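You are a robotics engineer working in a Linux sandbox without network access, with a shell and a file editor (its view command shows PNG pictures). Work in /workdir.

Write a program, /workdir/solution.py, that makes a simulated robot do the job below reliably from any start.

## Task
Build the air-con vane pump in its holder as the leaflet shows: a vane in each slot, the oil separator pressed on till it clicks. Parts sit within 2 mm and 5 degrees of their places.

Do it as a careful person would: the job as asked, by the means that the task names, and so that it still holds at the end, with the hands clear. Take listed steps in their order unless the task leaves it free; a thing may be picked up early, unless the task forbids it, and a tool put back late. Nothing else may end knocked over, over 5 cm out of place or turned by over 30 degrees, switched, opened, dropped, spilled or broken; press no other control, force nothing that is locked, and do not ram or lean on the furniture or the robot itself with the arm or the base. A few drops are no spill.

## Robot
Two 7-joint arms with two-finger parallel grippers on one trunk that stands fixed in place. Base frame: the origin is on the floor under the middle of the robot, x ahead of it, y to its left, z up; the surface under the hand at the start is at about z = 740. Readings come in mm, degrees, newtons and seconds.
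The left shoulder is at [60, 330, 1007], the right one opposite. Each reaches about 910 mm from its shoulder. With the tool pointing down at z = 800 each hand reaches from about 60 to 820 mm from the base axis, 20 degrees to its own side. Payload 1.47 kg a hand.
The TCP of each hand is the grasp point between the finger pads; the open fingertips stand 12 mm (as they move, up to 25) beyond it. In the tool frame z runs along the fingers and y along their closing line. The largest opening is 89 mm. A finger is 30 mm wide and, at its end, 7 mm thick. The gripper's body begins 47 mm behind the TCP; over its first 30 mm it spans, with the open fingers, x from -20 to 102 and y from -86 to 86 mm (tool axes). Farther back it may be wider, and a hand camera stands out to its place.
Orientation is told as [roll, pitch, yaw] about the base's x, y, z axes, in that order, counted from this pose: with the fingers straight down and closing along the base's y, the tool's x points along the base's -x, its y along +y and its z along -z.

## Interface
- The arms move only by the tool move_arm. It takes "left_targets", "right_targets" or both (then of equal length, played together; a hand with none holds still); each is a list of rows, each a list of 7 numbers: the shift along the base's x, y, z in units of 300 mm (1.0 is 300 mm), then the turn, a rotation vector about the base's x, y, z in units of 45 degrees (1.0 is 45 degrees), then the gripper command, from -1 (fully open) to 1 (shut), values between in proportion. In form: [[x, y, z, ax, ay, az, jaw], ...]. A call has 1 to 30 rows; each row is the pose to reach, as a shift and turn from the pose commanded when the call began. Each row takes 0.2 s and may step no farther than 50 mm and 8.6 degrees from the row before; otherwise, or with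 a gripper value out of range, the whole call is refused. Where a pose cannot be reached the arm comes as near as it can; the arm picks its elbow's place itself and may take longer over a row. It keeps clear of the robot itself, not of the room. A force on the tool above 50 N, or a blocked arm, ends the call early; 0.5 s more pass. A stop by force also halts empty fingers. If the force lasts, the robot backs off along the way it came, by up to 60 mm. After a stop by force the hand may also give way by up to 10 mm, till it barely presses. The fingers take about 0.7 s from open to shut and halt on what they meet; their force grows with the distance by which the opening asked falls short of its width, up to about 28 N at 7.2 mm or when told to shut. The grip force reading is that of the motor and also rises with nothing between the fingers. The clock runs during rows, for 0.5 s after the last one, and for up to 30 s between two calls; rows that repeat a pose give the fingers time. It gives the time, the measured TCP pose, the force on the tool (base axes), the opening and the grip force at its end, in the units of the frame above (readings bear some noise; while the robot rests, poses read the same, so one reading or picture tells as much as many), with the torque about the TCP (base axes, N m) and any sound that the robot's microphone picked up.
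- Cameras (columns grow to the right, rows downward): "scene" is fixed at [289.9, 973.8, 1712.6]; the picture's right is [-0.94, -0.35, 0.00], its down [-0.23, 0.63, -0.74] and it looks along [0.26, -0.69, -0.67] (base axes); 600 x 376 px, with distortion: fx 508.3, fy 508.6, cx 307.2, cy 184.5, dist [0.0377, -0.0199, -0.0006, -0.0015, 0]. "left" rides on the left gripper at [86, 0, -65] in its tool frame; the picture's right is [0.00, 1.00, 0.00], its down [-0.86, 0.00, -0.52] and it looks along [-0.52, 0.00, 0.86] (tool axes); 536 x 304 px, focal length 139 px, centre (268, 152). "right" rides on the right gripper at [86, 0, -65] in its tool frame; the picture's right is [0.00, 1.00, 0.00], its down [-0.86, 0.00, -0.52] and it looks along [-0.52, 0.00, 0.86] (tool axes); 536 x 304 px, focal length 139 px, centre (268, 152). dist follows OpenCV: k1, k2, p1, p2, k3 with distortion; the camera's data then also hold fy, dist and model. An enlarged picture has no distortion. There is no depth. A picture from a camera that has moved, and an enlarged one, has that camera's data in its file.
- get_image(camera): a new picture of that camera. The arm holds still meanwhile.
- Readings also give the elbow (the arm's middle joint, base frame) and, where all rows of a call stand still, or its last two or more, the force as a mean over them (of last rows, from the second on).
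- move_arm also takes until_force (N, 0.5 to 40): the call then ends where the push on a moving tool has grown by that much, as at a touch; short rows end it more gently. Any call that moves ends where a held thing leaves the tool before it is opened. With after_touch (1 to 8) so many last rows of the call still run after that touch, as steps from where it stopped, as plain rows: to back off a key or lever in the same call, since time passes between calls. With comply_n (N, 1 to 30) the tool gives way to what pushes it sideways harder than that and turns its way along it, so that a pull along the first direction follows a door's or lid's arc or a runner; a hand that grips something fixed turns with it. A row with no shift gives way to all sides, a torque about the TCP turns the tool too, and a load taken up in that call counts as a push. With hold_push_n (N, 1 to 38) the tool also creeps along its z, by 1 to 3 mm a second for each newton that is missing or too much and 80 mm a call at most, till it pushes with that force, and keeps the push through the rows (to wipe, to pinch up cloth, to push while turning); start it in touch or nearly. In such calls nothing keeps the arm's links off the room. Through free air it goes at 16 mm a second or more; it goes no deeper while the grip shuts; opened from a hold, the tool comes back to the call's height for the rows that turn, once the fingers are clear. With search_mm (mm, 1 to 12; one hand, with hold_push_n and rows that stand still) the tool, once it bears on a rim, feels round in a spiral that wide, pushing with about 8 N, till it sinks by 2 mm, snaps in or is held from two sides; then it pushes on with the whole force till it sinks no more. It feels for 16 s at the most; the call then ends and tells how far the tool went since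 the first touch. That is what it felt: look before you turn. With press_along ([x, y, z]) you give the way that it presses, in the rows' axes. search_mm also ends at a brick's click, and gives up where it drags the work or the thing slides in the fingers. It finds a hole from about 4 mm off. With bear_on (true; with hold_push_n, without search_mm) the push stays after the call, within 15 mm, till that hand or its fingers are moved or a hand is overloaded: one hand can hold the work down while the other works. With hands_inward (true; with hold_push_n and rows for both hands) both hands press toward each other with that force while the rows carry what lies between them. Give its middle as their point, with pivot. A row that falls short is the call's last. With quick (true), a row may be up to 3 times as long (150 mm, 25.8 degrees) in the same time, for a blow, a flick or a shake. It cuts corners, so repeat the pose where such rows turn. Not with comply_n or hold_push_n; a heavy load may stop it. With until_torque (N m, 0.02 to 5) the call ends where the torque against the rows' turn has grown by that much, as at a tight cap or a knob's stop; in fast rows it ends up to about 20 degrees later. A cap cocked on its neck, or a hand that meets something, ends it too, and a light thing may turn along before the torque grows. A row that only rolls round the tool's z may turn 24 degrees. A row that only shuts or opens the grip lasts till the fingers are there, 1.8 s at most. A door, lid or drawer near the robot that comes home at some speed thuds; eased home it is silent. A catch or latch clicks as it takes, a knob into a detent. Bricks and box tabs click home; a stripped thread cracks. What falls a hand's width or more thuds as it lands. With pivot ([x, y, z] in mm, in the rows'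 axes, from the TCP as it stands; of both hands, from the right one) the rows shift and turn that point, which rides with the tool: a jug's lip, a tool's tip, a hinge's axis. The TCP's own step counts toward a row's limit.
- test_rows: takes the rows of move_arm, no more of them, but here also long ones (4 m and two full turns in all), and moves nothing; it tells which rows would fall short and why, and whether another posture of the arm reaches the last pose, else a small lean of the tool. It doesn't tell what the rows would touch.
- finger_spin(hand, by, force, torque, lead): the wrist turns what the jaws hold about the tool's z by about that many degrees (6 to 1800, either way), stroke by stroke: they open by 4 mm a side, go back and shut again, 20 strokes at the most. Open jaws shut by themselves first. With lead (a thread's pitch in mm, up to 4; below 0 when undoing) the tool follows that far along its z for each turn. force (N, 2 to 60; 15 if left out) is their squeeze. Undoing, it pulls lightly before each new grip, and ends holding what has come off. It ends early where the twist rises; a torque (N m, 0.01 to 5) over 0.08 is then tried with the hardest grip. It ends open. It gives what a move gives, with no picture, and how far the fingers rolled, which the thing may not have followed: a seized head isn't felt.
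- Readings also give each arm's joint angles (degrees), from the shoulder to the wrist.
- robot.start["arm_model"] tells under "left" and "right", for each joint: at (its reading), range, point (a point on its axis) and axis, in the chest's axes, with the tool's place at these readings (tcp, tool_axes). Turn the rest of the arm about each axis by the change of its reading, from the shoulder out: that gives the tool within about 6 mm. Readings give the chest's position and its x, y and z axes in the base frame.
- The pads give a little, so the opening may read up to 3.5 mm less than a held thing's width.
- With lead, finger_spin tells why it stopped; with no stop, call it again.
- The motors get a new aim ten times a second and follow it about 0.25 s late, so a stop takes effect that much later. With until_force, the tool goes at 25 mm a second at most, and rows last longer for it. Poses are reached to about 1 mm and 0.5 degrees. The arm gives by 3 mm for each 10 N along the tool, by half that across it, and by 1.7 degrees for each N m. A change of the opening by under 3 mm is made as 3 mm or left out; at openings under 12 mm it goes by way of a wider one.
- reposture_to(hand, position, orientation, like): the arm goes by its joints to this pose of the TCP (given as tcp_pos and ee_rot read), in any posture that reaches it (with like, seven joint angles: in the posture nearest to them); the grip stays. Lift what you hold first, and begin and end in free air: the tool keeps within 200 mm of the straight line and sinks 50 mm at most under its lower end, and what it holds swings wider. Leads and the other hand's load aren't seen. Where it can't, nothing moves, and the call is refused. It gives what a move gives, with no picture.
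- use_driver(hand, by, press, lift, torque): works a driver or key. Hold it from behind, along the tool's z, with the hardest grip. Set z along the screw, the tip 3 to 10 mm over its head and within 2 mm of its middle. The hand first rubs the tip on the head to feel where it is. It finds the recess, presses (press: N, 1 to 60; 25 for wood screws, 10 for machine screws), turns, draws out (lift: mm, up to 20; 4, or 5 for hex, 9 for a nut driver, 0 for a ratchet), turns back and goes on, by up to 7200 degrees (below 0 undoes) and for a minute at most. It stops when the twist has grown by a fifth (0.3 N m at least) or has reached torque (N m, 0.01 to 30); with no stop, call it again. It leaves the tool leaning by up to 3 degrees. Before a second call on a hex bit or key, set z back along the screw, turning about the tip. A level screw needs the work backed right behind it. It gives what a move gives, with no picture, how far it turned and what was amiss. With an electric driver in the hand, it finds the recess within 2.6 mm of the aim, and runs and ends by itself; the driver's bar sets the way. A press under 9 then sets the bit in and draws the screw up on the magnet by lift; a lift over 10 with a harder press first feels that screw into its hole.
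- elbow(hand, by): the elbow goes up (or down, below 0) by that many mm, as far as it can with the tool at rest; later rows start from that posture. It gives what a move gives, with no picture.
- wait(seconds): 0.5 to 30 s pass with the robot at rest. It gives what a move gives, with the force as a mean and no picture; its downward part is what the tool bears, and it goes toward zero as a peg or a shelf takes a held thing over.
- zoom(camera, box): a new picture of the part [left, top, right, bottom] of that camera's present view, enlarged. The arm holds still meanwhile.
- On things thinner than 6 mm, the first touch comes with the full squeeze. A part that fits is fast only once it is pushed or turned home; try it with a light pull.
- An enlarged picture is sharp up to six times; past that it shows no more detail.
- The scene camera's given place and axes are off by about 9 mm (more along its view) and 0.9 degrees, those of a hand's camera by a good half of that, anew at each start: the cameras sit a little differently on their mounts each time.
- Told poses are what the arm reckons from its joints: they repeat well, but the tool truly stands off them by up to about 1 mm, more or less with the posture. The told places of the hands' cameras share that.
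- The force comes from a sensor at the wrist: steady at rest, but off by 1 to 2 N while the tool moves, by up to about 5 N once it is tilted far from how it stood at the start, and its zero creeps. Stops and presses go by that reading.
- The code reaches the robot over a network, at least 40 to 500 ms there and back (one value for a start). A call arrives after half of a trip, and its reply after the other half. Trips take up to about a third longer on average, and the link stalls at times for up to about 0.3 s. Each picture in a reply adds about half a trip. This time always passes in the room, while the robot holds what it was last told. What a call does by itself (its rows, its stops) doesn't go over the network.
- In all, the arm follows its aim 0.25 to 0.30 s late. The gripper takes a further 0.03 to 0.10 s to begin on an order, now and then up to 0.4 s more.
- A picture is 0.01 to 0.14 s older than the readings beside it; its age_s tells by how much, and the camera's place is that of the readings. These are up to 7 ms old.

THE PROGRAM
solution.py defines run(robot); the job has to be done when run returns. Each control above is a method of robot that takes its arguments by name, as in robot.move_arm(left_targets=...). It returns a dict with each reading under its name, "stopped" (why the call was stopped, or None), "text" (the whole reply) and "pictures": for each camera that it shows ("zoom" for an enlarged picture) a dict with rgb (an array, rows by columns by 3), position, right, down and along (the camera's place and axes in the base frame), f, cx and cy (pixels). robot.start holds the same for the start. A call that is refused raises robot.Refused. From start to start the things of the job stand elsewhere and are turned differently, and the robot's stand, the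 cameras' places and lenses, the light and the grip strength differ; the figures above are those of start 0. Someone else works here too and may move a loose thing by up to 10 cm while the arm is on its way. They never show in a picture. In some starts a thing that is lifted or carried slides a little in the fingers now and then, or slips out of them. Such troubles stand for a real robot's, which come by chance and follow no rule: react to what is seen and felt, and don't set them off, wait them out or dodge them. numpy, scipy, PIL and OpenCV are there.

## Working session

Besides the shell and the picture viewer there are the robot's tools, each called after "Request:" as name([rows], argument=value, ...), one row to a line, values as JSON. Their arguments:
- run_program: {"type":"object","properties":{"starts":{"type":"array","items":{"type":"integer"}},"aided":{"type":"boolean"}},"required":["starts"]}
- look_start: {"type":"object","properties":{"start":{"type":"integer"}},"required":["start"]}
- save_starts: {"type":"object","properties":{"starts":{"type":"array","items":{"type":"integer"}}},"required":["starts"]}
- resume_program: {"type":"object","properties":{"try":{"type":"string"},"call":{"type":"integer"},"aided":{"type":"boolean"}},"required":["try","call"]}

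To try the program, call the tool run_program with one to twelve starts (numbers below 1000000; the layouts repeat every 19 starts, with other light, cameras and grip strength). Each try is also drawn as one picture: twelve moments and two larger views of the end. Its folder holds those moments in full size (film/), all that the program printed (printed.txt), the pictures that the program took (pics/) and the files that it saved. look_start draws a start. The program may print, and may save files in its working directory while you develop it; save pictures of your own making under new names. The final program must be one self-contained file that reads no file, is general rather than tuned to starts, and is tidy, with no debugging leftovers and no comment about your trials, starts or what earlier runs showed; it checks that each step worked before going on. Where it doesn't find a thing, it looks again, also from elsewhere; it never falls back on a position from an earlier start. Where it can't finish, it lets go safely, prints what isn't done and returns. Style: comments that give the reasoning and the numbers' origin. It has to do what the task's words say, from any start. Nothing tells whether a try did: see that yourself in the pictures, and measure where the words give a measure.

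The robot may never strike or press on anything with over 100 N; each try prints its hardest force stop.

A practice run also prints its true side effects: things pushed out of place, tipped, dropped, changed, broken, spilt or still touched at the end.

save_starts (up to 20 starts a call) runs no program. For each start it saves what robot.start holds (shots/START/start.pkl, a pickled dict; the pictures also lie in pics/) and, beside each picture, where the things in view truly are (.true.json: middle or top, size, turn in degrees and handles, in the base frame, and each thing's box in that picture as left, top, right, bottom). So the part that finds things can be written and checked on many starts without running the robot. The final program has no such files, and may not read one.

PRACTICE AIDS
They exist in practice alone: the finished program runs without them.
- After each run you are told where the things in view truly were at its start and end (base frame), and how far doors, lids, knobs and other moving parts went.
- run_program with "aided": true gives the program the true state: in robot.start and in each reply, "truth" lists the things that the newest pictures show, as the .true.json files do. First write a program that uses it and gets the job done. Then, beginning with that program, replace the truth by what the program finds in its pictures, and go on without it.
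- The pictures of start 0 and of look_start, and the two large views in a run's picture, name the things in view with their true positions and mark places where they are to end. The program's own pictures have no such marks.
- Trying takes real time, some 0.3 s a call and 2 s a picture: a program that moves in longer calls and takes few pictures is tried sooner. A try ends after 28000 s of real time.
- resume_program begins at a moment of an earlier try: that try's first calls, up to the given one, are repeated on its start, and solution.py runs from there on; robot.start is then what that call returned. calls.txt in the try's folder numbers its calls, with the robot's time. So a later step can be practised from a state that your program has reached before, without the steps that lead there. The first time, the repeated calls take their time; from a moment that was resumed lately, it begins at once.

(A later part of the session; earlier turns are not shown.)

```bash
cd /workdir && cat src/d_find.py src/e_plan.py
```

```text
# ------------------------------------------------------------------------------------------------
# Recognising loose parts
# ------------------------------------------------------------------------------------------------

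# The turns from upright in which each part can lie at rest. The separator can also lie on its
# nipple and shoulder.
RESTING = {PIN: [(90, 0, 0), (0, 0, 0)], CYLINDER: [(0, 0, 0)], ROTOR: [(0, 0, 0), (90, 0, 0)],
           VANE: [(90, 0, 0), (0, 90, 0), (0, 0, 0)], PLATE: [(0, 0, 0)],
           SEPARATOR: [(0, 0, 0), (90, 0, 0), (148, 0, 0)]}
SMALL = (PIN, VANE)


def tilt_of(frame):
    return angle_between(frame[:3, 2], UP)


def patches(mask, least):
    """The mask's connected patches of at least so many pixels, largest first."""
    labels, count = ndimage.label(cv2.morphologyEx(mask.astype(np.uint8), cv2.MORPH_OPEN, np.ones((2, 2))))
    sizes = np.bincount(labels.ravel(), minlength=count + 1)[1:]
    return [labels == 1 + index for index in np.argsort(-sizes) if sizes[index] >= least]


def board_outline(views, height):
    """Middle, sorted side lengths and heading of the short side of the red board, or None."""
    points = []
    for view in views:
        for patch in patches(view.colours() == RED, 300)[:3]:
            points.append(view.on_level(np.argwhere(patch)[:, ::-1], height)[:, :2])
    if not points:
        return None
    points = np.vstack(points)
    points = points[np.linalg.norm(points - np.median(points, axis=0), axis=1) < 480]
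    if not len(points):
        return None
    middle, sides, angle = cv2.minAreaRect(points.astype(np.float32))
    return np.r_[middle, height], np.sort(sides), wrapped(angle + 90 * (sides[0] > sides[1]), 180)


def laid_down(shape, axes, point, height):
    """Pose of a shape with these axes whose middle is over the point and which rests at that height."""
    place = point - axes @ shape.middle
    return pose([place[0], place[1], height - (shape.points @ axes[2]).min()], axes)


def resting_poses(things, shape, view, pixel):
    """The ways in which the shape could lie where the view shows something at this pixel."""
    eye = view.camera()[:3, 3]
    behind = first_hits(things, eye, unit(view.on_level(pixel, 0) - eye))
    spot = view.on_level(pixel, behind[2] + (4 if shape in SMALL else 20))
    radius = 0.9 * shape.middle[2] if shape in SMALL else shape.solids[0].radius
    ring = np.array([heading(angle) for angle in range(0, 360, 15)])
    grounds = first_hits(things, spot + max(radius, 16) * ring + 20 * UP, -UP)[:, 2]
    levels = {round(level) for level in np.percentile(grounds, (15, 50, 85), method="nearest")}
    options = []
    for turn in RESTING[shape]:
        yaws = range(0, 180 if shape in SMALL else 360, 15) if any(turn) or shape is VANE else [0]
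        options += [(rot([0, 0, yaw]) @ rot(turn), level) for yaw in yaws for level in levels]
    # A part may also lean on a step, which then lies between one and two radii from its low side.
    if shape in SMALL:
        for way, step, low in zip(ring, grounds - np.roll(grounds, 12), np.roll(grounds, 12)):
            if 3 < step < 1.2 * radius:
                lean = np.degrees(np.arcsin(step / (1.7 * radius)))
                options.append((rot([0, 0, bearing(way) + 90]) @ rot([90 - lean, 0, 0]), low))
    elif shape is not ROTOR and 3 < np.ptp(grounds):
        step = min(np.ptp(grounds), BOARD_Z - TABLE_Z)
        uphill = unit((np.minimum(grounds, grounds.min() + step) - grounds.min()) @ ring)
        options.append((rot(np.degrees(np.arcsin(step / (1.35 * radius))) * np.cross(uphill, UP)), grounds.min()))
    frames = []
    for axes, level in options:
        frame = laid_down(shape, axes, spot, level)
        # Mostly the top faces stand out: the bright sides mirror the board.
        seen_at = (apply(frame, shape.middle)[2] + apply(frame, shape.points)[:, 2].max()) / 2
        frames.append(laid_down(shape, axes, view.on_level(pixel, seen_at), level))
    return frames


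def fit_loose(views, part, others, room):
    """Fits the part from its rough pose; gives the share of its edges that are confirmed."""
    shape = part.shape
    part.pose = best_turn(views, shape, part.pose, others)
    part.pose, share = refine(views, [part], [4, 4, 2, 5, 5, 5], others, reaches=(10, 7, 5, 3, 2))
    # One picture tells height and tilt poorly. But nothing leans by only a few degrees on a flat
    # top, and the part has to bear on what is under it.
    upward = part.pose[2, :3]
    flats = [UP, unit(upward * [1, 1, 0])] if shape is not VANE else [*np.eye(3), *-np.eye(3)]
    flat = max(flats, key=lambda candidate: candidate @ upward)
    is_flat = angle_between(flat, upward) < (7 if shape in SMALL else 3.5)
    if is_flat:
        part.pose = nudged(part.pose, np.r_[0, 0, 0, swing(part.pose[:3, :3] @ flat, UP)], shape.middle)
    points = part.points()[::3]
    afloat = (points[:, 2] - first_hits(others + room, points + 2 * UP, -UP)[:, 2]).min()
    if abs(afloat) < 5:
        ray = part.middle() - views[0].camera()[:3, 3]
        part.pose = shifted(part.pose, -afloat * ray / ray[2])
    part.pose = best_turn(views, shape, part.pose, others)
    part.pose, share = refine(views, [part], [2, 2, 0.3, 0, 0, 3] if is_flat else [2, 2, 0.7, 2, 2, 2], others)
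    return share


def recognise(view, pixel, shapes, things, room):
    """Which of the shapes lies at this pixel: (merit, thing), or None. The merit is the confirmed
    share of its edges, lessened as far as the colours disagree with its outline."""
    colours, grey = view.colours(), view.rgb.mean(axis=2)
    free = ~view.outline([*things, gripper(view.tool, view.gap)])
    best = None
    for shape in shapes:
        own = colours == (BRASS if shape is SEPARATOR else GREY)
        if shape is VANE:
            own &= grey < np.median(grey)
        frames = resting_poses(things + room, shape, view, pixel)
        for _, frame in scan([view], shape, frames, 0.4 * shape.size + 6, things, step=2.0)[:3]:
            thing = Thing("", shape, frame)
            share = fit_loose([view], thing, things, room)
            covered = view.outline([thing]) & free
            if covered.sum() < 0.4 * view.outline([thing]).sum() + 1 or clearance(thing, things) < -2.5:
                continue
            around = ndimage.binary_dilation(covered, iterations=12) & ~ndimage.binary_dilation(covered, iterations=3)
            spill = (own & around & free).sum() / max((around & free).sum(), 1)
            merit = share * min(own[covered].mean() / 0.35, 1) * (1 - spill)
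            if best is None or merit > best[0]:
                best = merit, thing
    return best


def shows_raised(view, seat):
    """Whether a vane stands out of its slot. It is as black as the slot, so it shows only by what
    it hides of the light metal behind it."""
    seated, standing = (view.outline([Thing("", VANE, raised(seat, height))]) for height in (0, 14))
    top = view.outline([Thing("", Shape([Box((-6, 6), (-1.2, 1.2), (35, 35.5))], edges=[VANE.plain]), seat)])
    behind = ndimage.binary_erosion(standing, iterations=3) & ~seated & ~view.outline([gripper(view.tool, view.gap)])
    if behind.sum() < 30 or not top.any():
        return False
    grey = view.rgb.mean(axis=2)
    note("vane", np.percentile(grey[behind], 75), np.median(grey[top]), behind.sum())
    return bool(np.percentile(grey[behind], 75) < 1.3 * np.median(grey[top]) + 5)


# ------------------------------------------------------------------------------------------------
# Choosing a hand and a grasp
# ------------------------------------------------------------------------------------------------

# Width between the pads, and the stretch of the part's height that stays free in its place: the
# top of a pin or vane, the cylinder's wall (it is wider than the jaws), the rotor's stub, the
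# plate's hub and the separator's body.
GRIPS = {PIN: (6, 37, 53), CYLINDER: (22, 13, 36), ROTOR: (14, 78, 93), VANE: (4, 24, 35.5),
         PLATE: (32, 13.7, 26), SEPARATOR: (40, 4, 25)}
# A part that lies on its side or head is taken across, and passed to the other hand: the width,
# the stretch that is so wide, and places along it that leave one of the GRIPS free.
SIDE_GRIPS = {PIN: (6, 1, 53, (14, 40, 4, 50)), VANE: (15, 1, 34.5, (3, 32.5, -4, 39.5)),
              ROTOR: (50, 40, 76, (57,)), SEPARATOR: (40, 0, 25, (12,))}
PAD_HALF_WIDTH, PAD_LENGTH = 15.0, 36.0
HOVER = 55.0


class Plan:
    """A hand, its pose in the part's frame and the width that it holds. If the part can go to its
    place like that: its goal there, and how far above the goal it is let go."""

    def __init__(self, arm, grasp, width, goal=None, early=0):
        self.arm, self.grasp, self.width, self.goal, self.early = arm, grasp, width, goal, early


def opening(width):
    """The opening with which the fingers pass a part of that width."""
    return min(width + (14 if width < 25 else 18), WIDEST)


def holds(shape):
    """Ways to lay the pads on the part, cheapest first: (cost, tilt, place of the fingertips).
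    The tool may tilt about the closing line, which lengthens the arm's reach."""
    _, low, high = GRIPS[shape]
    across = np.linspace(-7, 7, 8) if shape is VANE else [0.0]
    face = np.array([(x, z) for x in across for z in np.linspace(low, high, 16)])
    found = []
    for tilt in (0, 8, 16, 24, 32, 40, 48, 56) if shape is not CYLINDER else (0, 8, 16):
        sine, cosine = np.sin(np.radians(tilt)), np.cos(np.radians(tilt))
        for aside in np.arange(-15, 12.1, 1.5) if shape is not CYLINDER else [0.0]:
            tip = np.array([aside, low + PAD_HALF_WIDTH * sine])
            sideways, back = (face - tip) @ [cosine, -sine], (face - tip) @ [sine, cosine]
            inside = np.minimum(PAD_HALF_WIDTH - np.abs(sideways), 4 * np.minimum(back + 0.5, PAD_LENGTH - back))
            contact = np.clip(inside / 5, 0, 1).mean()
            if contact > 0.45:
                cost = tilt + 30 * (1 - contact) + 0.2 * abs(sideways.mean())
                found += [(cost, sign * tilt, sign * tip[0], tip[1]) for sign in ((1, -1) if tilt else (1,))]
    return sorted(found)


def grasps(shape, tilt, aside, height):
    """All round the part: the tool's pose in the part's frame, and the width it will hold."""
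    width, axes = GRIPS[shape][0], rot([0, tilt, 0]) @ FINGERS_DOWN
    for angle in range(0, 360, 180 if shape is VANE else 15):
        tips = [np.array([aside, 0, height])]
        if shape is CYLINDER:
            # The inner pad lies in the oval bore as a chord, with both of its edges on the wall.
            radii, along, out = np.array([25.6, 30.3]), heading(angle)[:2], heading(angle + 90)[:2]
            chord = radii ** 2 * out / length(radii * out) * np.sqrt(1 - (PAD_HALF_WIDTH * length(along / radii)) ** 2)
            width = 46 - chord @ out
            tips = [np.array([side * chord @ along, side * (46 - width / 2), height]) for side in (1, -1)]
        for tip in tips:
            yield spun(angle) @ pose(tip - axes[:, 2] * fingertip(width), axes), width


def side_grasps(part):
    """Ways to take a lying part from above: (cost, tool pose at its deepest, width, points that the
    pads may touch). Last come a pin's or vane's ends, which serve only to lay it down elsewhere."""
    shape, axes = part.shape, part.pose[:3, :3]
    width, low, high, places = SIDE_GRIPS[shape]
    level = across = unit(np.cross(axes[:, 2], UP))
    if shape is VANE:
        across, width = (axes[:, 0], width) if abs(axes[2, 0]) < 0.7 else (axes[:, 1], 4)
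    line = apply(part.pose, np.outer(np.arange(low, high), UP))
    families = [(0.3 * abs(place - shape.middle[2]), apply(part.pose, place * UP), across, width, line) for place in places]
    if shape in SMALL:
        line = part.middle() + np.outer(np.linspace(-2.5, 2.5, 12), level)
        families += [(70, part.middle() + aside * level, axes[:, 2], 2 * shape.middle[2], line) for aside in (0, 12, -12)]
    for (cost, point, closing, width, line), side, tilt in itertools.product(families, (1, -1), (0, 10, -10, 20, -20, 32, -32)):
        x = unit(np.cross(side * closing, -UP))
        tool = np.c_[x, side * closing, np.cross(x, side * closing)] @ rot([0, tilt, 0])
        yield cost + abs(tilt), pose(point + (10 - fingertip(width)) * tool[:, 2], tool), width, line


class Planner:
    """Plans for one part. Tilt, poor contact, a strained arm, much turning and close neighbours
    all cost. `level` is the height of travel; `failed` lists hands and tool poses that have led nowhere."""

    def __init__(self, arms, part, things, level, failed):
        self.arms, self.part, self.level, self.failed = arms, part, level, failed
        self.others = [thing for thing in things if thing is not part]
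        self.strains, self.rooms = {}, {}

    def strain(self, arm, tool, frame):
        """The cost of reaching this pose and the travel height over it, and the wrist's turn there."""
        key = arm.side, np.round(tool, 2).tobytes()
        if key not in self.strains:
            lowest = min(apply(frame, self.part.shape.points)[:, 2].min(), tool[2, 3] - 30)
            cost = arm.strain(tool)
            if cost < np.inf:
                cost = max(cost, arm.strain(raised(tool, max(self.level - lowest, HOVER))))
                for one, bad in self.failed:
                    if one is arm and length(bad[:3, 3] - tool[:3, 3]) < 60:
                        cost += 8 + 25 * (length(difference(bad, tool)[3:]) < 25)
            self.strains[key] = cost, arm.wrist_turn(tool) if cost < np.inf else 0
        return self.strains[key]

    def room(self, tool, width):
        key = np.round(tool, 2).tobytes()
        if key not in self.rooms:
            self.rooms[key] = min(clearance(gripper(tool, gap), self.others, 10) for gap in (width, opening(width)))
        return self.rooms[key]

    def put_costs(self, arm, grasp, goals, turn):
        for goal in goals:
            cost, put_turn = self.strain(arm, goal @ grasp, goal)
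            if cost < np.inf:
                yield cost + 0.03 * abs(put_turn - turn), goal

    def release(self, grasp, width, goal, margin):
        """(cost, how early to let go). A vane slides the last of its way alone, as the fingers
        can't follow it past the rotor's stub."""
        options = [(np.inf, 0)]
        for early in np.arange(14, 31, 2) if self.part.shape is VANE else [0]:
            room = self.room(raised(goal @ grasp, early), width)
            if room > margin:
                options.append((0.7 * early + 3 * max(4 - room, 0) + 3 * max(early - 24, 0), early))
        return min(options)

    def for_held(self, arm, grasp, width, goals, turn, margin):
        """(cost, plan) that brings a part which is held like this to one of the goals."""
        least, best = np.inf, None
        for cost, goal in sorted(self.put_costs(arm, grasp, goals, turn), key=lambda option: option[0]):
            if cost < least:
                extra, early = self.release(grasp, width, goal, margin)
                if cost + extra < least:
                    least, best = cost + extra, Plan(arm, grasp, width, goal, early)
        return least, best

    def for_upright(self, goals):
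        """The cheapest plan that takes the part straight to one of the goals, or None."""
        part, best, least = self.part, None, np.inf
        for hold_cost, *hold in holds(part.shape):
            if hold_cost > least:
                break
            options = []
            for (grasp, width), arm in itertools.product(list(grasps(part.shape, *hold)), self.arms):
                pick_cost, turn = self.strain(arm, part.pose @ grasp, part.pose)
                if pick_cost < np.inf:
                    pick_cost += hold_cost + 3 * arm.parked + 0.01 * abs(turn - arm.joints[6] - 180)
                    options += [(pick_cost + cost, arm, grasp, width, goal)
                                for cost, goal in self.put_costs(arm, grasp, goals, turn)]
            for cost, arm, grasp, width, goal in sorted(options, key=lambda option: option[0]):
                if cost >= least:
                    break
                room = self.room(part.pose @ grasp, width)
                if room > 1.0:
                    extra, early = self.release(grasp, width, goal, 1.2)
                    if cost + extra + 2 * (10 - room) < least:
                        best, least = Plan(arm, grasp, width, goal, early), cost + extra + 2 * (10 - room)
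        return best

    def for_lying(self):
        """The cheapest plan that lifts a lying part, or None. The fingers go as deep as the ground
        lets them; their pads end 2 mm short of their tips."""
        part, best, least = self.part, None, np.inf
        options = [(cost + self.strain(arm, tool, part.pose)[0] + 0.01 * length(tool[:3, 3] - arm.shoulder), arm, tool, *rest)
                   for cost, tool, *rest in side_grasps(part) for arm in self.arms]
        for cost, arm, tool, width, line in sorted(options, key=lambda option: option[0]):
            if cost >= least:
                break
            for _ in range(4):
                tool = raised(tool, max(0.3 - self.room(tool, width), 0))
            x, _, z = apply(inverse(tool), line).T
            contact = np.sum((np.abs(x) < PAD_HALF_WIDTH - 0.5) & (z < fingertip(width) - 1.4))
            cost += 1.5 * max(14 - contact, 0) + 8 * max(2 - self.room(raised(tool, 3), width + 4), 0)
            if contact > 2 and self.room(tool, width) > 0.2 and cost < least:
                best, least = Plan(arm, inverse(part.pose) @ tool, width), cost
        return best

    def meeting(self, giver, given, taker, grasp, point):
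        """(cost, the part's pose) at which two hands point at each other, each from its own side.
        The rotor is heavy enough to pivot between the taker's pads, if it leans that way."""
        apart = angle_between(given[:3, 2], grasp[:3, 2])
        tipping = np.cross(heading(-90 * giver.sign), UP)
        options = []
        for share in (0.5, 0.35, 0.65, 0.85):
            wanted = [rot(lean * tipping) @ -UP for lean in (share * apart, (share - 1) * apart)]
            axes = Rotation.align_vectors(wanted, [given[:3, 2], grasp[:3, 2]])[0].as_matrix()
            frame = pose(point - axes @ self.part.shape.middle, axes)
            lean = max(share, 1 - share) * apart
            cost = giver.strain(frame @ given) + max(taker.strain(frame @ raised(grasp, back)) for back in (0, 100))
            cost += 0.2 * lean + 80 * (self.part.shape is ROTOR) * abs((frame @ grasp)[2, 0])
            options.append((cost if lean < 88 else np.inf, frame))
        return min(options, key=lambda option: option[0])

    def for_passing(self, giver, taker, goals, point):
        """The taker's plan and the part's pose as it changes hands near that point, or None."""
        given, best, least = inverse(giver.grasp), None, np.inf
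        giving = [gripper(given, gap) for gap in (giver.width, opening(giver.width))]
        for hold_cost, *hold in holds(self.part.shape):
            if hold_cost > least:
                break
            for grasp, width in grasps(self.part.shape, *hold):
                cost, frame = self.meeting(giver, given, taker, grasp, point)
                if hold_cost + cost >= least:
                    continue
                room = min(clearance(gripper(raised(grasp, back), gap), giving, 8)
                           for back, gap in ((0, width), (0, opening(width)), (40, WIDEST)))
                if room > 2.5:
                    extra, plan = self.for_held(taker, grasp, width, goals, taker.wrist_turn(frame @ grasp), 1.2)
                    cost += hold_cost + extra + 3 * (8 - room)
                    if cost < least:
                        best, least = (plan, frame), cost
        return best

    def for_straightening(self):
        """(hand, two grasps) that take a seated pin along most of its length, crosswise, or None."""
        options = []
        for arm in self.arms:
            cheapest = [(np.inf, None, 0)] * 24
            for tilt in (0, 8, -8, 16, -16, 24, -24):
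                for k, (grasp, width) in enumerate(grasps(PIN, tilt, -0.25 * tilt, 22 + 0.25 * abs(tilt))):
                    cost, turn = self.strain(arm, self.part.pose @ grasp, self.part.pose)
                    if cost + abs(tilt) < cheapest[k][0] and self.room(self.part.pose @ grasp, width) > 3:
                        cheapest[k] = cost + abs(tilt), grasp, turn
            for k, side in itertools.product(range(24), (6, -6)):
                (cost, first, turn), (next_cost, second, next_turn) = cheapest[k], cheapest[(k + side) % 24]
                turning = abs(turn - arm.joints[6] - 180) + abs(next_turn - turn)
                options.append((cost + next_cost + 10 * arm.parked + 0.03 * turning, arm, (first, second)))
        cost, *best = min(options, key=lambda option: option[0])
        return best if cost < np.inf else None

    def for_pressing(self, top):
        """(hand, pose) in which the shut fingertips lie on this point, or None. Where the tool has
        to tilt, its lowest edge goes 1.5 mm past the point, so that it can't slip off. The nearer
        shoulder presses harder."""
        options = []
        for arm, yaw, tilt in itertools.product(self.arms, range(0, 360, 15), (0, 8, -8, 16, -16)):
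            axes = tool_axes(yaw) @ rot([0, tilt, 0])
            tool = pose(top - axes @ [-np.sign(tilt) * (PAD_HALF_WIDTH - 1.5), 0, fingertip(0)], axes)
            cost, turn = self.strain(arm, tool, self.part.pose)
            cost += abs(tilt) + 0.03 * abs(turn - arm.joints[6] - 180) + 3 * arm.parked + 0.2 * length(top - arm.shoulder)
            options.append((cost, arm, tool))
        for cost, arm, tool in sorted(options, key=lambda option: option[0]):
            if cost < np.inf and clearance(gripper(raised(tool, 3), 0), self.others) > 1.5:
                return arm, tool
        return None
```

```bash
cd /workdir && cat src/f_bench.py
```

```text
# ------------------------------------------------------------------------------------------------
# The bench: what lies where, and how the hands get about
# ------------------------------------------------------------------------------------------------

TABLE_HEIGHT = 740.0


def note(*words):
    pass


class Bench:
    def __init__(self, robot):
        self.robot = robot
        self.left, self.right = self.arms = [Arm(robot, "left"), Arm(robot, "right")]
        self.site = None
        self.head = Thing("front head", HEAD)
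        self.pins = [Thing(f"dowel pin {k + 1}", PIN) for k in range(2)]
        self.cylinder, self.rotor = Thing("cylinder", CYLINDER), Thing("rotor", ROTOR)
        self.vanes = [Thing(f"vane {k + 1}", VANE) for k in range(5)]
        self.plate, self.separator = Thing("rear plate", PLATE), Thing("oil separator", SEPARATOR)
        self.parts = [*self.pins, self.cylinder, self.rotor, *self.vanes, self.plate, self.separator]
        self.fitted, self.holders, self.fixtures, self.room = [], {}, [], []
        self.in_holders, self.failed = set(), []

    def things(self):
        """All that may hide an edge."""
        return [thing for thing in (self.head, *self.parts, *self.fixtures) if thing.pose is not None]

    def obstacles(self):
        return self.things() + self.room

    # Getting about

    def level(self):
        """Height of travel: over the rotor, wherever it may stand on the board, and over the pump."""
        tops = [thing.points()[:, 2].max() for thing in self.fitted]
        return max([TABLE_HEIGHT + BOARD_Z - TABLE_Z + 94, *tops]) + 14

    def headroom(self, arm, tool):
        points = gripper(tool, min(arm.gap, 60)).points()
        if arm.held:
            points = np.vstack([points, apply(tool @ arm.grasp, arm.held.shape.points)])
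        return points[:, 2].min() - self.level()

    def travel(self, arm, goal):
        """Up, across and down."""
        def clear(tool):
            return raised(tool, max(-self.headroom(arm, tool), 0))

        def upright(start, end):
            count = int(abs(end[2, 3] - start[2, 3]) / 25 + 0.96)
            return [raised(start, (end[2, 3] - start[2, 3]) * (k + 1) / count) for k in range(count)]

        start, end = clear(arm.aim), clear(goal)
        across = [clear(tool) for tool in arm.sweep(start, end)]
        arm.parked = False
        arrived = arm.play(upright(arm.aim, start) + across + upright(end, goal))
        arm.check_grip()
        if not arrived:
            raise Trouble(f"the {arm.side} arm didn't get there: {arm.stopped or 'it fell short'}")

    def set_site(self, frame, least_y=-np.inf):
        """The hands wait beside the work. The right one stays low and well forward, which keeps
        its elbow over the shoulder and so off the partition."""
        self.site = frame.copy()
        self.room = [Thing(name, shape, self.site) for name, shape in
                     (("leaflet", LEAFLET), ("board", BOARD), ("table", TABLE))]
        self.left.home = pose([400, 560, 1000], tool_axes(200))
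        self.right.home = pose([450, max(frame[1, 3] - 340, least_y), 960], tool_axes(180))
        for arm in self.arms:
            arm.keep_out = self.other(arm).home[:3, 3]
            arm.parked = length(arm.tool[:3, 3] - arm.home[:3, 3]) < 20

    def centre_elbow(self, arm):
        """The tool strays a little meanwhile, so this is left out close to the other hand."""
        if length(self.left.tool[:3, 3] - self.right.tool[:3, 3]) > HANDS_APART:
            arm.centre_elbow()

    def park(self, arm):
        if not arm.parked:
            self.centre_elbow(arm)
            self.travel(arm, arm.home)
            arm.parked = True

    def other(self, arm):
        return self.left if arm is self.right else self.right

    def engage(self, arm):
        if not self.other(arm).held:
            self.park(self.other(arm))
        self.centre_elbow(arm)

    def viewpoint(self, arm, point, distance, line=-UP, turn=None, lean=0):
        """(cost, tool pose) from which the camera sees the point from that distance, as nearly
        along that line and with the wrist's turn and the tool's outward lean as near as may be."""
        turn = arm.wrist_turn(arm.tool) if turn is None else turn
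        tipping = np.cross(heading(bearing(point - arm.shoulder)), UP)
        options = []
        for yaw, leaning in itertools.product(range(0, 360, 15), (-18, 0, 18, 32)):
            axes = tool_axes(yaw, leaning * tipping)
            # From 45 degrees off the tool's axis on, the fingers are in the way.
            for sight, farther in itertools.product((0, 14, 28), (0, 35, 70)):
                ray = axes @ rot([0, -sight, 0])[:, 2]
                tool = pose(point - (distance + farther) * ray - axes @ arm.mount[:3, 3], axes)
                if arm.reaches(tool):
                    options.append((angle_between(ray, line) + 0.3 * abs(leaning - lean) + 0.4 * farther
                                    + 0.12 * abs(arm.wrist_turn(tool) - turn), tool))
        for cost, tool in sorted(options, key=lambda option: option[0]):
            if self.headroom(arm, tool) >= 0 and clearance(gripper(tool, WIDEST), self.room) > 20:
                return cost, tool
        return np.inf, None

    def go_to_see(self, point, distance, arm=None, **wishes):
        """Brings the camera of that arm, or of the better placed one, to see the point."""
        choices = [(*self.viewpoint(one, point, distance, **wishes), one) for one in ([arm] if arm else self.arms)]
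        _, tool, arm = min(choices, key=lambda choice: choice[0] + 0.1 * length(point - choice[2].shoulder))
        if tool is None:
            raise Trouble("no camera gets there")
        self.engage(arm)
        self.travel(arm, tool)
        arm.open_to(WIDEST)
        return arm

    # Finding things

    def find_board(self):
        height = TABLE_HEIGHT + BOARD_Z - TABLE_Z
        found = board_outline([View(self.robot.start["pictures"][arm.side], arm) for arm in self.arms], height)
        spots = [np.array([600.0, y, height]) for y in (0, 300, -150)]
        for _ in range(5):
            spot = spots[0] if found is None else found[0]
            spots = spots[1:] + spots[:1]
            # Till it is known where the partition stands, the right hand keeps inside of its shoulder.
            self.set_site(pose(spot - [np.mean(BOARD_X), 0, BOARD_Z]), least_y=-290)
            arm = self.go_to_see(spot, 350, self.left, turn=200, lean=32, line=unit([0.15, 0, -1]))
            view = arm.look(box=[60, 25, 476, 261])
            found = board_outline([view], height)
            if found and np.abs(found[1] - [np.ptp(BOARD_X), np.ptp(BOARD_Y)]).max() < 45:
                self.set_site(pose(found[0], rot([0, 0, found[2]])) @ pose([-np.mean(BOARD_X), 0, -BOARD_Z]))
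                return
        raise Trouble("the red board isn't to be seen")

    def calibrate(self, arm):
        """Measures the camera's true place on the tool, with the bare head as the mark: the head
        has to come out at one place, however the tool is turned and tilted."""
        views, centres = [], []
        turns = (40, 130, 220, 310, 175)
        if arm.wrist_turn(arm.tool) > 175:
            turns = (310, 220, 130, 40, 175)
        for turn, distance, lean in zip(turns, (170, 230, 170, 200, 170), (0, -18, 32, 0, 18)):
            self.go_to_see(self.head.pose[:3, 3], distance, arm, turn=turn, lean=lean)
            view = arm.look(self.head.points(), 16)
            seen = Thing("", HEAD, scan([view], HEAD, [self.head.pose], 27)[0][1])
            seen.pose = refine([view], [seen], [5, 5, 12, 0, 0, 0], reaches=(14, 10, 6, 4, 3, 2))[0]
            seen.pose = best_turn([view], HEAD, seen.pose)
            seen.pose, share = refine([view], [seen], [2, 2, 4, 1, 1, 3])
            note("calib", arm.side, seen.pose[:3, 3], share)
            if share < 0.5:
                continue
            views.append(view)
            centres.append(apply(inverse(view.camera()), seen.pose[:3, 3]))
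            # Linear first: tool @ (camera's place + centre as seen) = head, for each view.
            rows = [np.c_[one.tool[:3, :3], -np.eye(3)] for one in views] + [np.diag([0.05] * 3 + [0, 0, 0.4])]
            values = [-apply(one.tool @ NOMINAL_MOUNT, centre) for one, centre in zip(views, centres)]
            values.append([0, 0, 0, 0, 0, 0.4 * (TABLE_HEIGHT - TABLE_Z)])
            solution = np.linalg.lstsq(np.vstack(rows), np.concatenate(values), rcond=None)[0]
            arm.mount = shifted(NOMINAL_MOUNT, solution[:3])
            self.head.pose = pose(solution[3:], rot([0, 0, wrapped(bearing(seen.pose[:3, 0]), 180)]))
        if len(views) < 4:
            raise Trouble("the front head isn't to be seen in its holder")
        # What counts most is the middle between the fingers, so that is measured by itself and kept.
        fingers = Thing("", FINGERS, arm.tool)
        view = arm.look(fingers.points(), 8)
        fingers.pose = scan([view], FINGERS, [view.tool], 6, step=0.5, plane=(view.tool[:3, 1], np.zeros(3)))[0][1]
        fingers.pose, share = refine([view], [fingers], [0, 1, 1, 0, 0, 0], reaches=(4, 3, 2, 2), axes=view.tool[:3, :3])
        note("fingers", difference(fingers.pose, view.tool)[:3] @ view.tool[:3, :3], share)
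        between_fingers = apply(inverse(view.camera()), fingers.middle())
        first_mount, head = arm.mount, self.head.pose

        def mount(x):
            frame = nudged(first_mount, x[:6])
            return shifted(frame, -apply(frame, between_fingers) * [0, share > 0.5, 0])

        terms = [(view, visible_edges(view, self.head),
                  lambda x, tool=view.tool: inverse(tool @ mount(x)) @ nudged(head, x[6:])) for view in views]
        x, fit = fit_edges(terms, [4, 4, 4, 1, 1, 1, 3, 3, 0.3, 0, 0, 2], (14, 10, 8, 6, 4, 3, 3, 2, 2))
        arm.mount, self.head.pose = mount(x), nudged(head, x[6:])
        tint = np.vstack([tints(view.rgb)[view.colours() == RED] for view in views])
        arm.cast = np.median(tint, axis=0) - COLOURS[RED]
        note("mount", arm.side, arm.mount[:3, 3] - NOMINAL_MOUNT[:3, 3], rot_vector(arm.mount @ inverse(NOMINAL_MOUNT)),
             self.head.pose[:3, 3], bearing(self.head.pose[:3, 0]), fit, arm.cast)

    def lay_out(self):
        """Holders, pins and vanes belong to the board; each is looked at before it is taken. The
        head may be turned a little in its holder, so the row of vane blocks gives the heading."""
        row = Thing("", ROW, self.head.pose)
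        view = self.go_to_see(row.middle(), 230).look(row.points(), 14)
        row.pose = scan([view], ROW, [row.pose @ spun(angle) for angle in np.arange(-5, 5.1, 0.4)], 2, step=1.0)[0][1]
        row.pose, share = refine([view], [row], [0.5, 0.5, 0, 0, 0, 0.5], reaches=(4, 3, 2, 1.5), pivot=(0, 0, 0))
        note("row", difference(row.pose, self.head.pose), bearing(row.pose[:3, 0]), share)
        if share < 0.3:
            raise Trouble("the vanes' blocks aren't to be seen")
        self.set_site(row.pose)
        for parts, shape, spots, turn in ((self.pins, CUP, PIN_CUPS, 0), (self.vanes, BLOCK, VANE_BLOCKS, 90)):
            for part, spot in zip(parts, spots):
                part.pose = self.site @ pose([*spot, BOARD_Z]) @ spun(turn)
                self.holders[part] = Thing("holder", shape, part.pose)
        self.in_holders = set(self.holders)
        self.fixtures = [*self.holders.values(), Thing("stand", STAND, self.site @ pose([*SPARE_STAND, BOARD_Z]))]

    def spot_parts(self, arm):
        """Looks for the missing parts from where the camera is: each patch that is neither board
        nor table nor a known thing is enlarged and compared with their models."""
        wide = arm.look(box=[90, 10, 446, 212])
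        colours = wide.colours()
        ground_points = wide.on_level(np.indices(colours.shape)[::-1].transpose(1, 2, 0), TABLE_HEIGHT)
        strange = (colours <= BRASS) & (self.room[-1].distance(ground_points - 5 * UP) < 0)
        strange &= np.linalg.norm(ground_points - wide.camera()[:3, 3], axis=2) < 1.7 * (wide.camera()[2, 3] - TABLE_HEIGHT)
        tried = np.zeros(strange.shape, bool)
        for _ in range(10):
            missing = [part for part in self.parts if part.pose is None]
            known = wide.outline([*self.things(), self.room[0], gripper(wide.tool, wide.gap)])
            found = patches(strange & ~ndimage.binary_dilation(known, iterations=3) & ~tried, 30)
            if not missing or not found:
                return
            tried |= found[0]
            points = wide.on_level(np.argwhere(found[0])[:, ::-1], TABLE_HEIGHT + 40)
            view = arm.look(points, 30)
            best = recognise(view, view.project(points.mean(axis=0)), {part.shape for part in missing},
                             self.things(), self.room)
            note("patch", points.mean(axis=0), found[0].sum(), best and (best[0], best[1].middle(), tilt_of(best[1].pose),
                 [part.name for part in missing if part.shape is best[1].shape]))
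            if best and best[0] > 0.45:
                next(part for part in missing if part.shape is best[1].shape).pose = best[1].pose

    def search(self, first=None):
        """Looks from one place after another till every part is known."""
        spots = [(70, -150), (70, 150), (-120, 170), (-120, -170), (140, 0), (120, 300), (100, -330), (-250, 0),
                 (-120, 380), (-120, -380), (0, 0)]
        spots = [apply(self.site, [*spot, BOARD_Z]) for spot in spots]
        for spot in ([] if first is None else [first]) + spots:
            if all(part.pose is not None for part in self.parts):
                return
            try:
                self.spot_parts(self.go_to_see(spot, 300, turn=190, lean=18))
            except Trouble as trouble:
                note("search", trouble)

    def measure(self, part, views):
        """Brings the part's pose up to date from close views."""
        others = self.things()
        if part in self.in_holders:
            holder = self.holders[part]
            part.pose = holder.pose
            part.pose = holder.pose = scan(views, holder.shape, [holder.pose], 5, [part], step=1.0)[0][1]
            holder.pose, share = refine(views, [holder], [1, 1, 0.3, 0, 0, 0.7], others)
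            part.pose = holder.pose
            # The part stands on the board, with half a millimetre of play in its holder.
            part.pose, share = refine(views, [part], [0.6, 0.6, 0.3, 1.5, 1.5, 1.5], others)
        else:
            others.remove(part)
            part.pose = scan(views, part.shape, [part.pose], 9, others)[0][1]
            share = fit_loose(views, part, others, self.room)
        note("measure", part.name, part.pose[:3, 3], rot_vector(part.pose), share)
        if share < 0.42:
            raise Lost(f"the {part.name} isn't where it was")

    def look_at(self, part):
        self.measure(part, [self.go_to_see(part.middle(), 190).look(part.points(), 14)])

    def see_pump(self, view):
        """Brings the pump's pose up to date: the head can turn and shift a little in its holder,
        and each posture of an arm has an error of its own."""
        built = [self.head, *self.fitted]
        turning = [thing for thing in self.fitted if thing.shape in (ROTOR, VANE)]
        frame, share = refine([view], built, [1, 1, 0.2, 0, 0, 0.7], self.things(), reaches=(9, 6, 4, 3, 2, 1.5))
        note("pump", difference(frame, self.head.pose), share)
        if share < 0.3:
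            return False
        move_all(built, frame)
        if turning and self.plate not in self.fitted:
            frame, share = refine([view], turning, [0.15, 0.15, 0, 0, 0, 1], self.things())
            note("rotor", difference(frame, self.rotor.pose), share)
            move_all(turning, frame)
        return True

    def side_view(self, holder):
        """A picture of a held part from the other hand's camera, as nearly along the closing line
        as may be. The pump in it ties the picture to the holding arm's frame."""
        arm, part = self.other(holder), holder.held
        point, hand = part.middle(), gripper(holder.tool, holder.gap)
        tipping = np.cross(heading(bearing(point - arm.shoulder)), UP)
        options = []
        for side, yaw, lean in itertools.product(range(60, 151, 15), range(0, 360, 15), (0, 18, 32)):
            away, axes = heading(arm.sign * side), tool_axes(yaw, lean * tipping)
            tool = pose(point + 260 * away + 150 * UP - axes @ arm.mount[:3, 3], axes)
            x, y, z = apply(inverse(tool @ arm.mount), point)
            if arm.reaches(tool) and abs(x) < 1.2 * z and -0.8 * z < y < 0.1 * z:
                cost = 90 * abs(away @ holder.tool[:3, 0]) + 0.2 * lean + 0.05 * abs(arm.wrist_turn(tool) - arm.wrist_turn(arm.tool))
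                options.append((cost, tool))
        for _, tool in sorted(options, key=lambda option: option[0]):
            if self.headroom(arm, tool) >= 0 and all(clearance(gripper(step, WIDEST), [hand, self.room[0]], 50) > 45
                                                     for step in arm.sweep(arm.aim, tool)):
                break
        else:
            raise Trouble("the other camera can't get beside the part")
        self.travel(arm, tool)
        view = arm.look(np.vstack([part.points(), self.head.points()]), 10)
        self.park(arm)
        seen = [Thing(thing.name, thing.shape, thing.pose) for thing in (self.head, *self.fitted)]
        frame = refine([view], seen, [1.5, 1.5, 0.5, 0, 0, 0.5], [part, hand], reaches=(9, 6, 4, 3, 2, 1.5))[0]
        view.tool = self.head.pose @ inverse(frame) @ view.tool
        note("side", difference(frame, self.head.pose))
        return view
```

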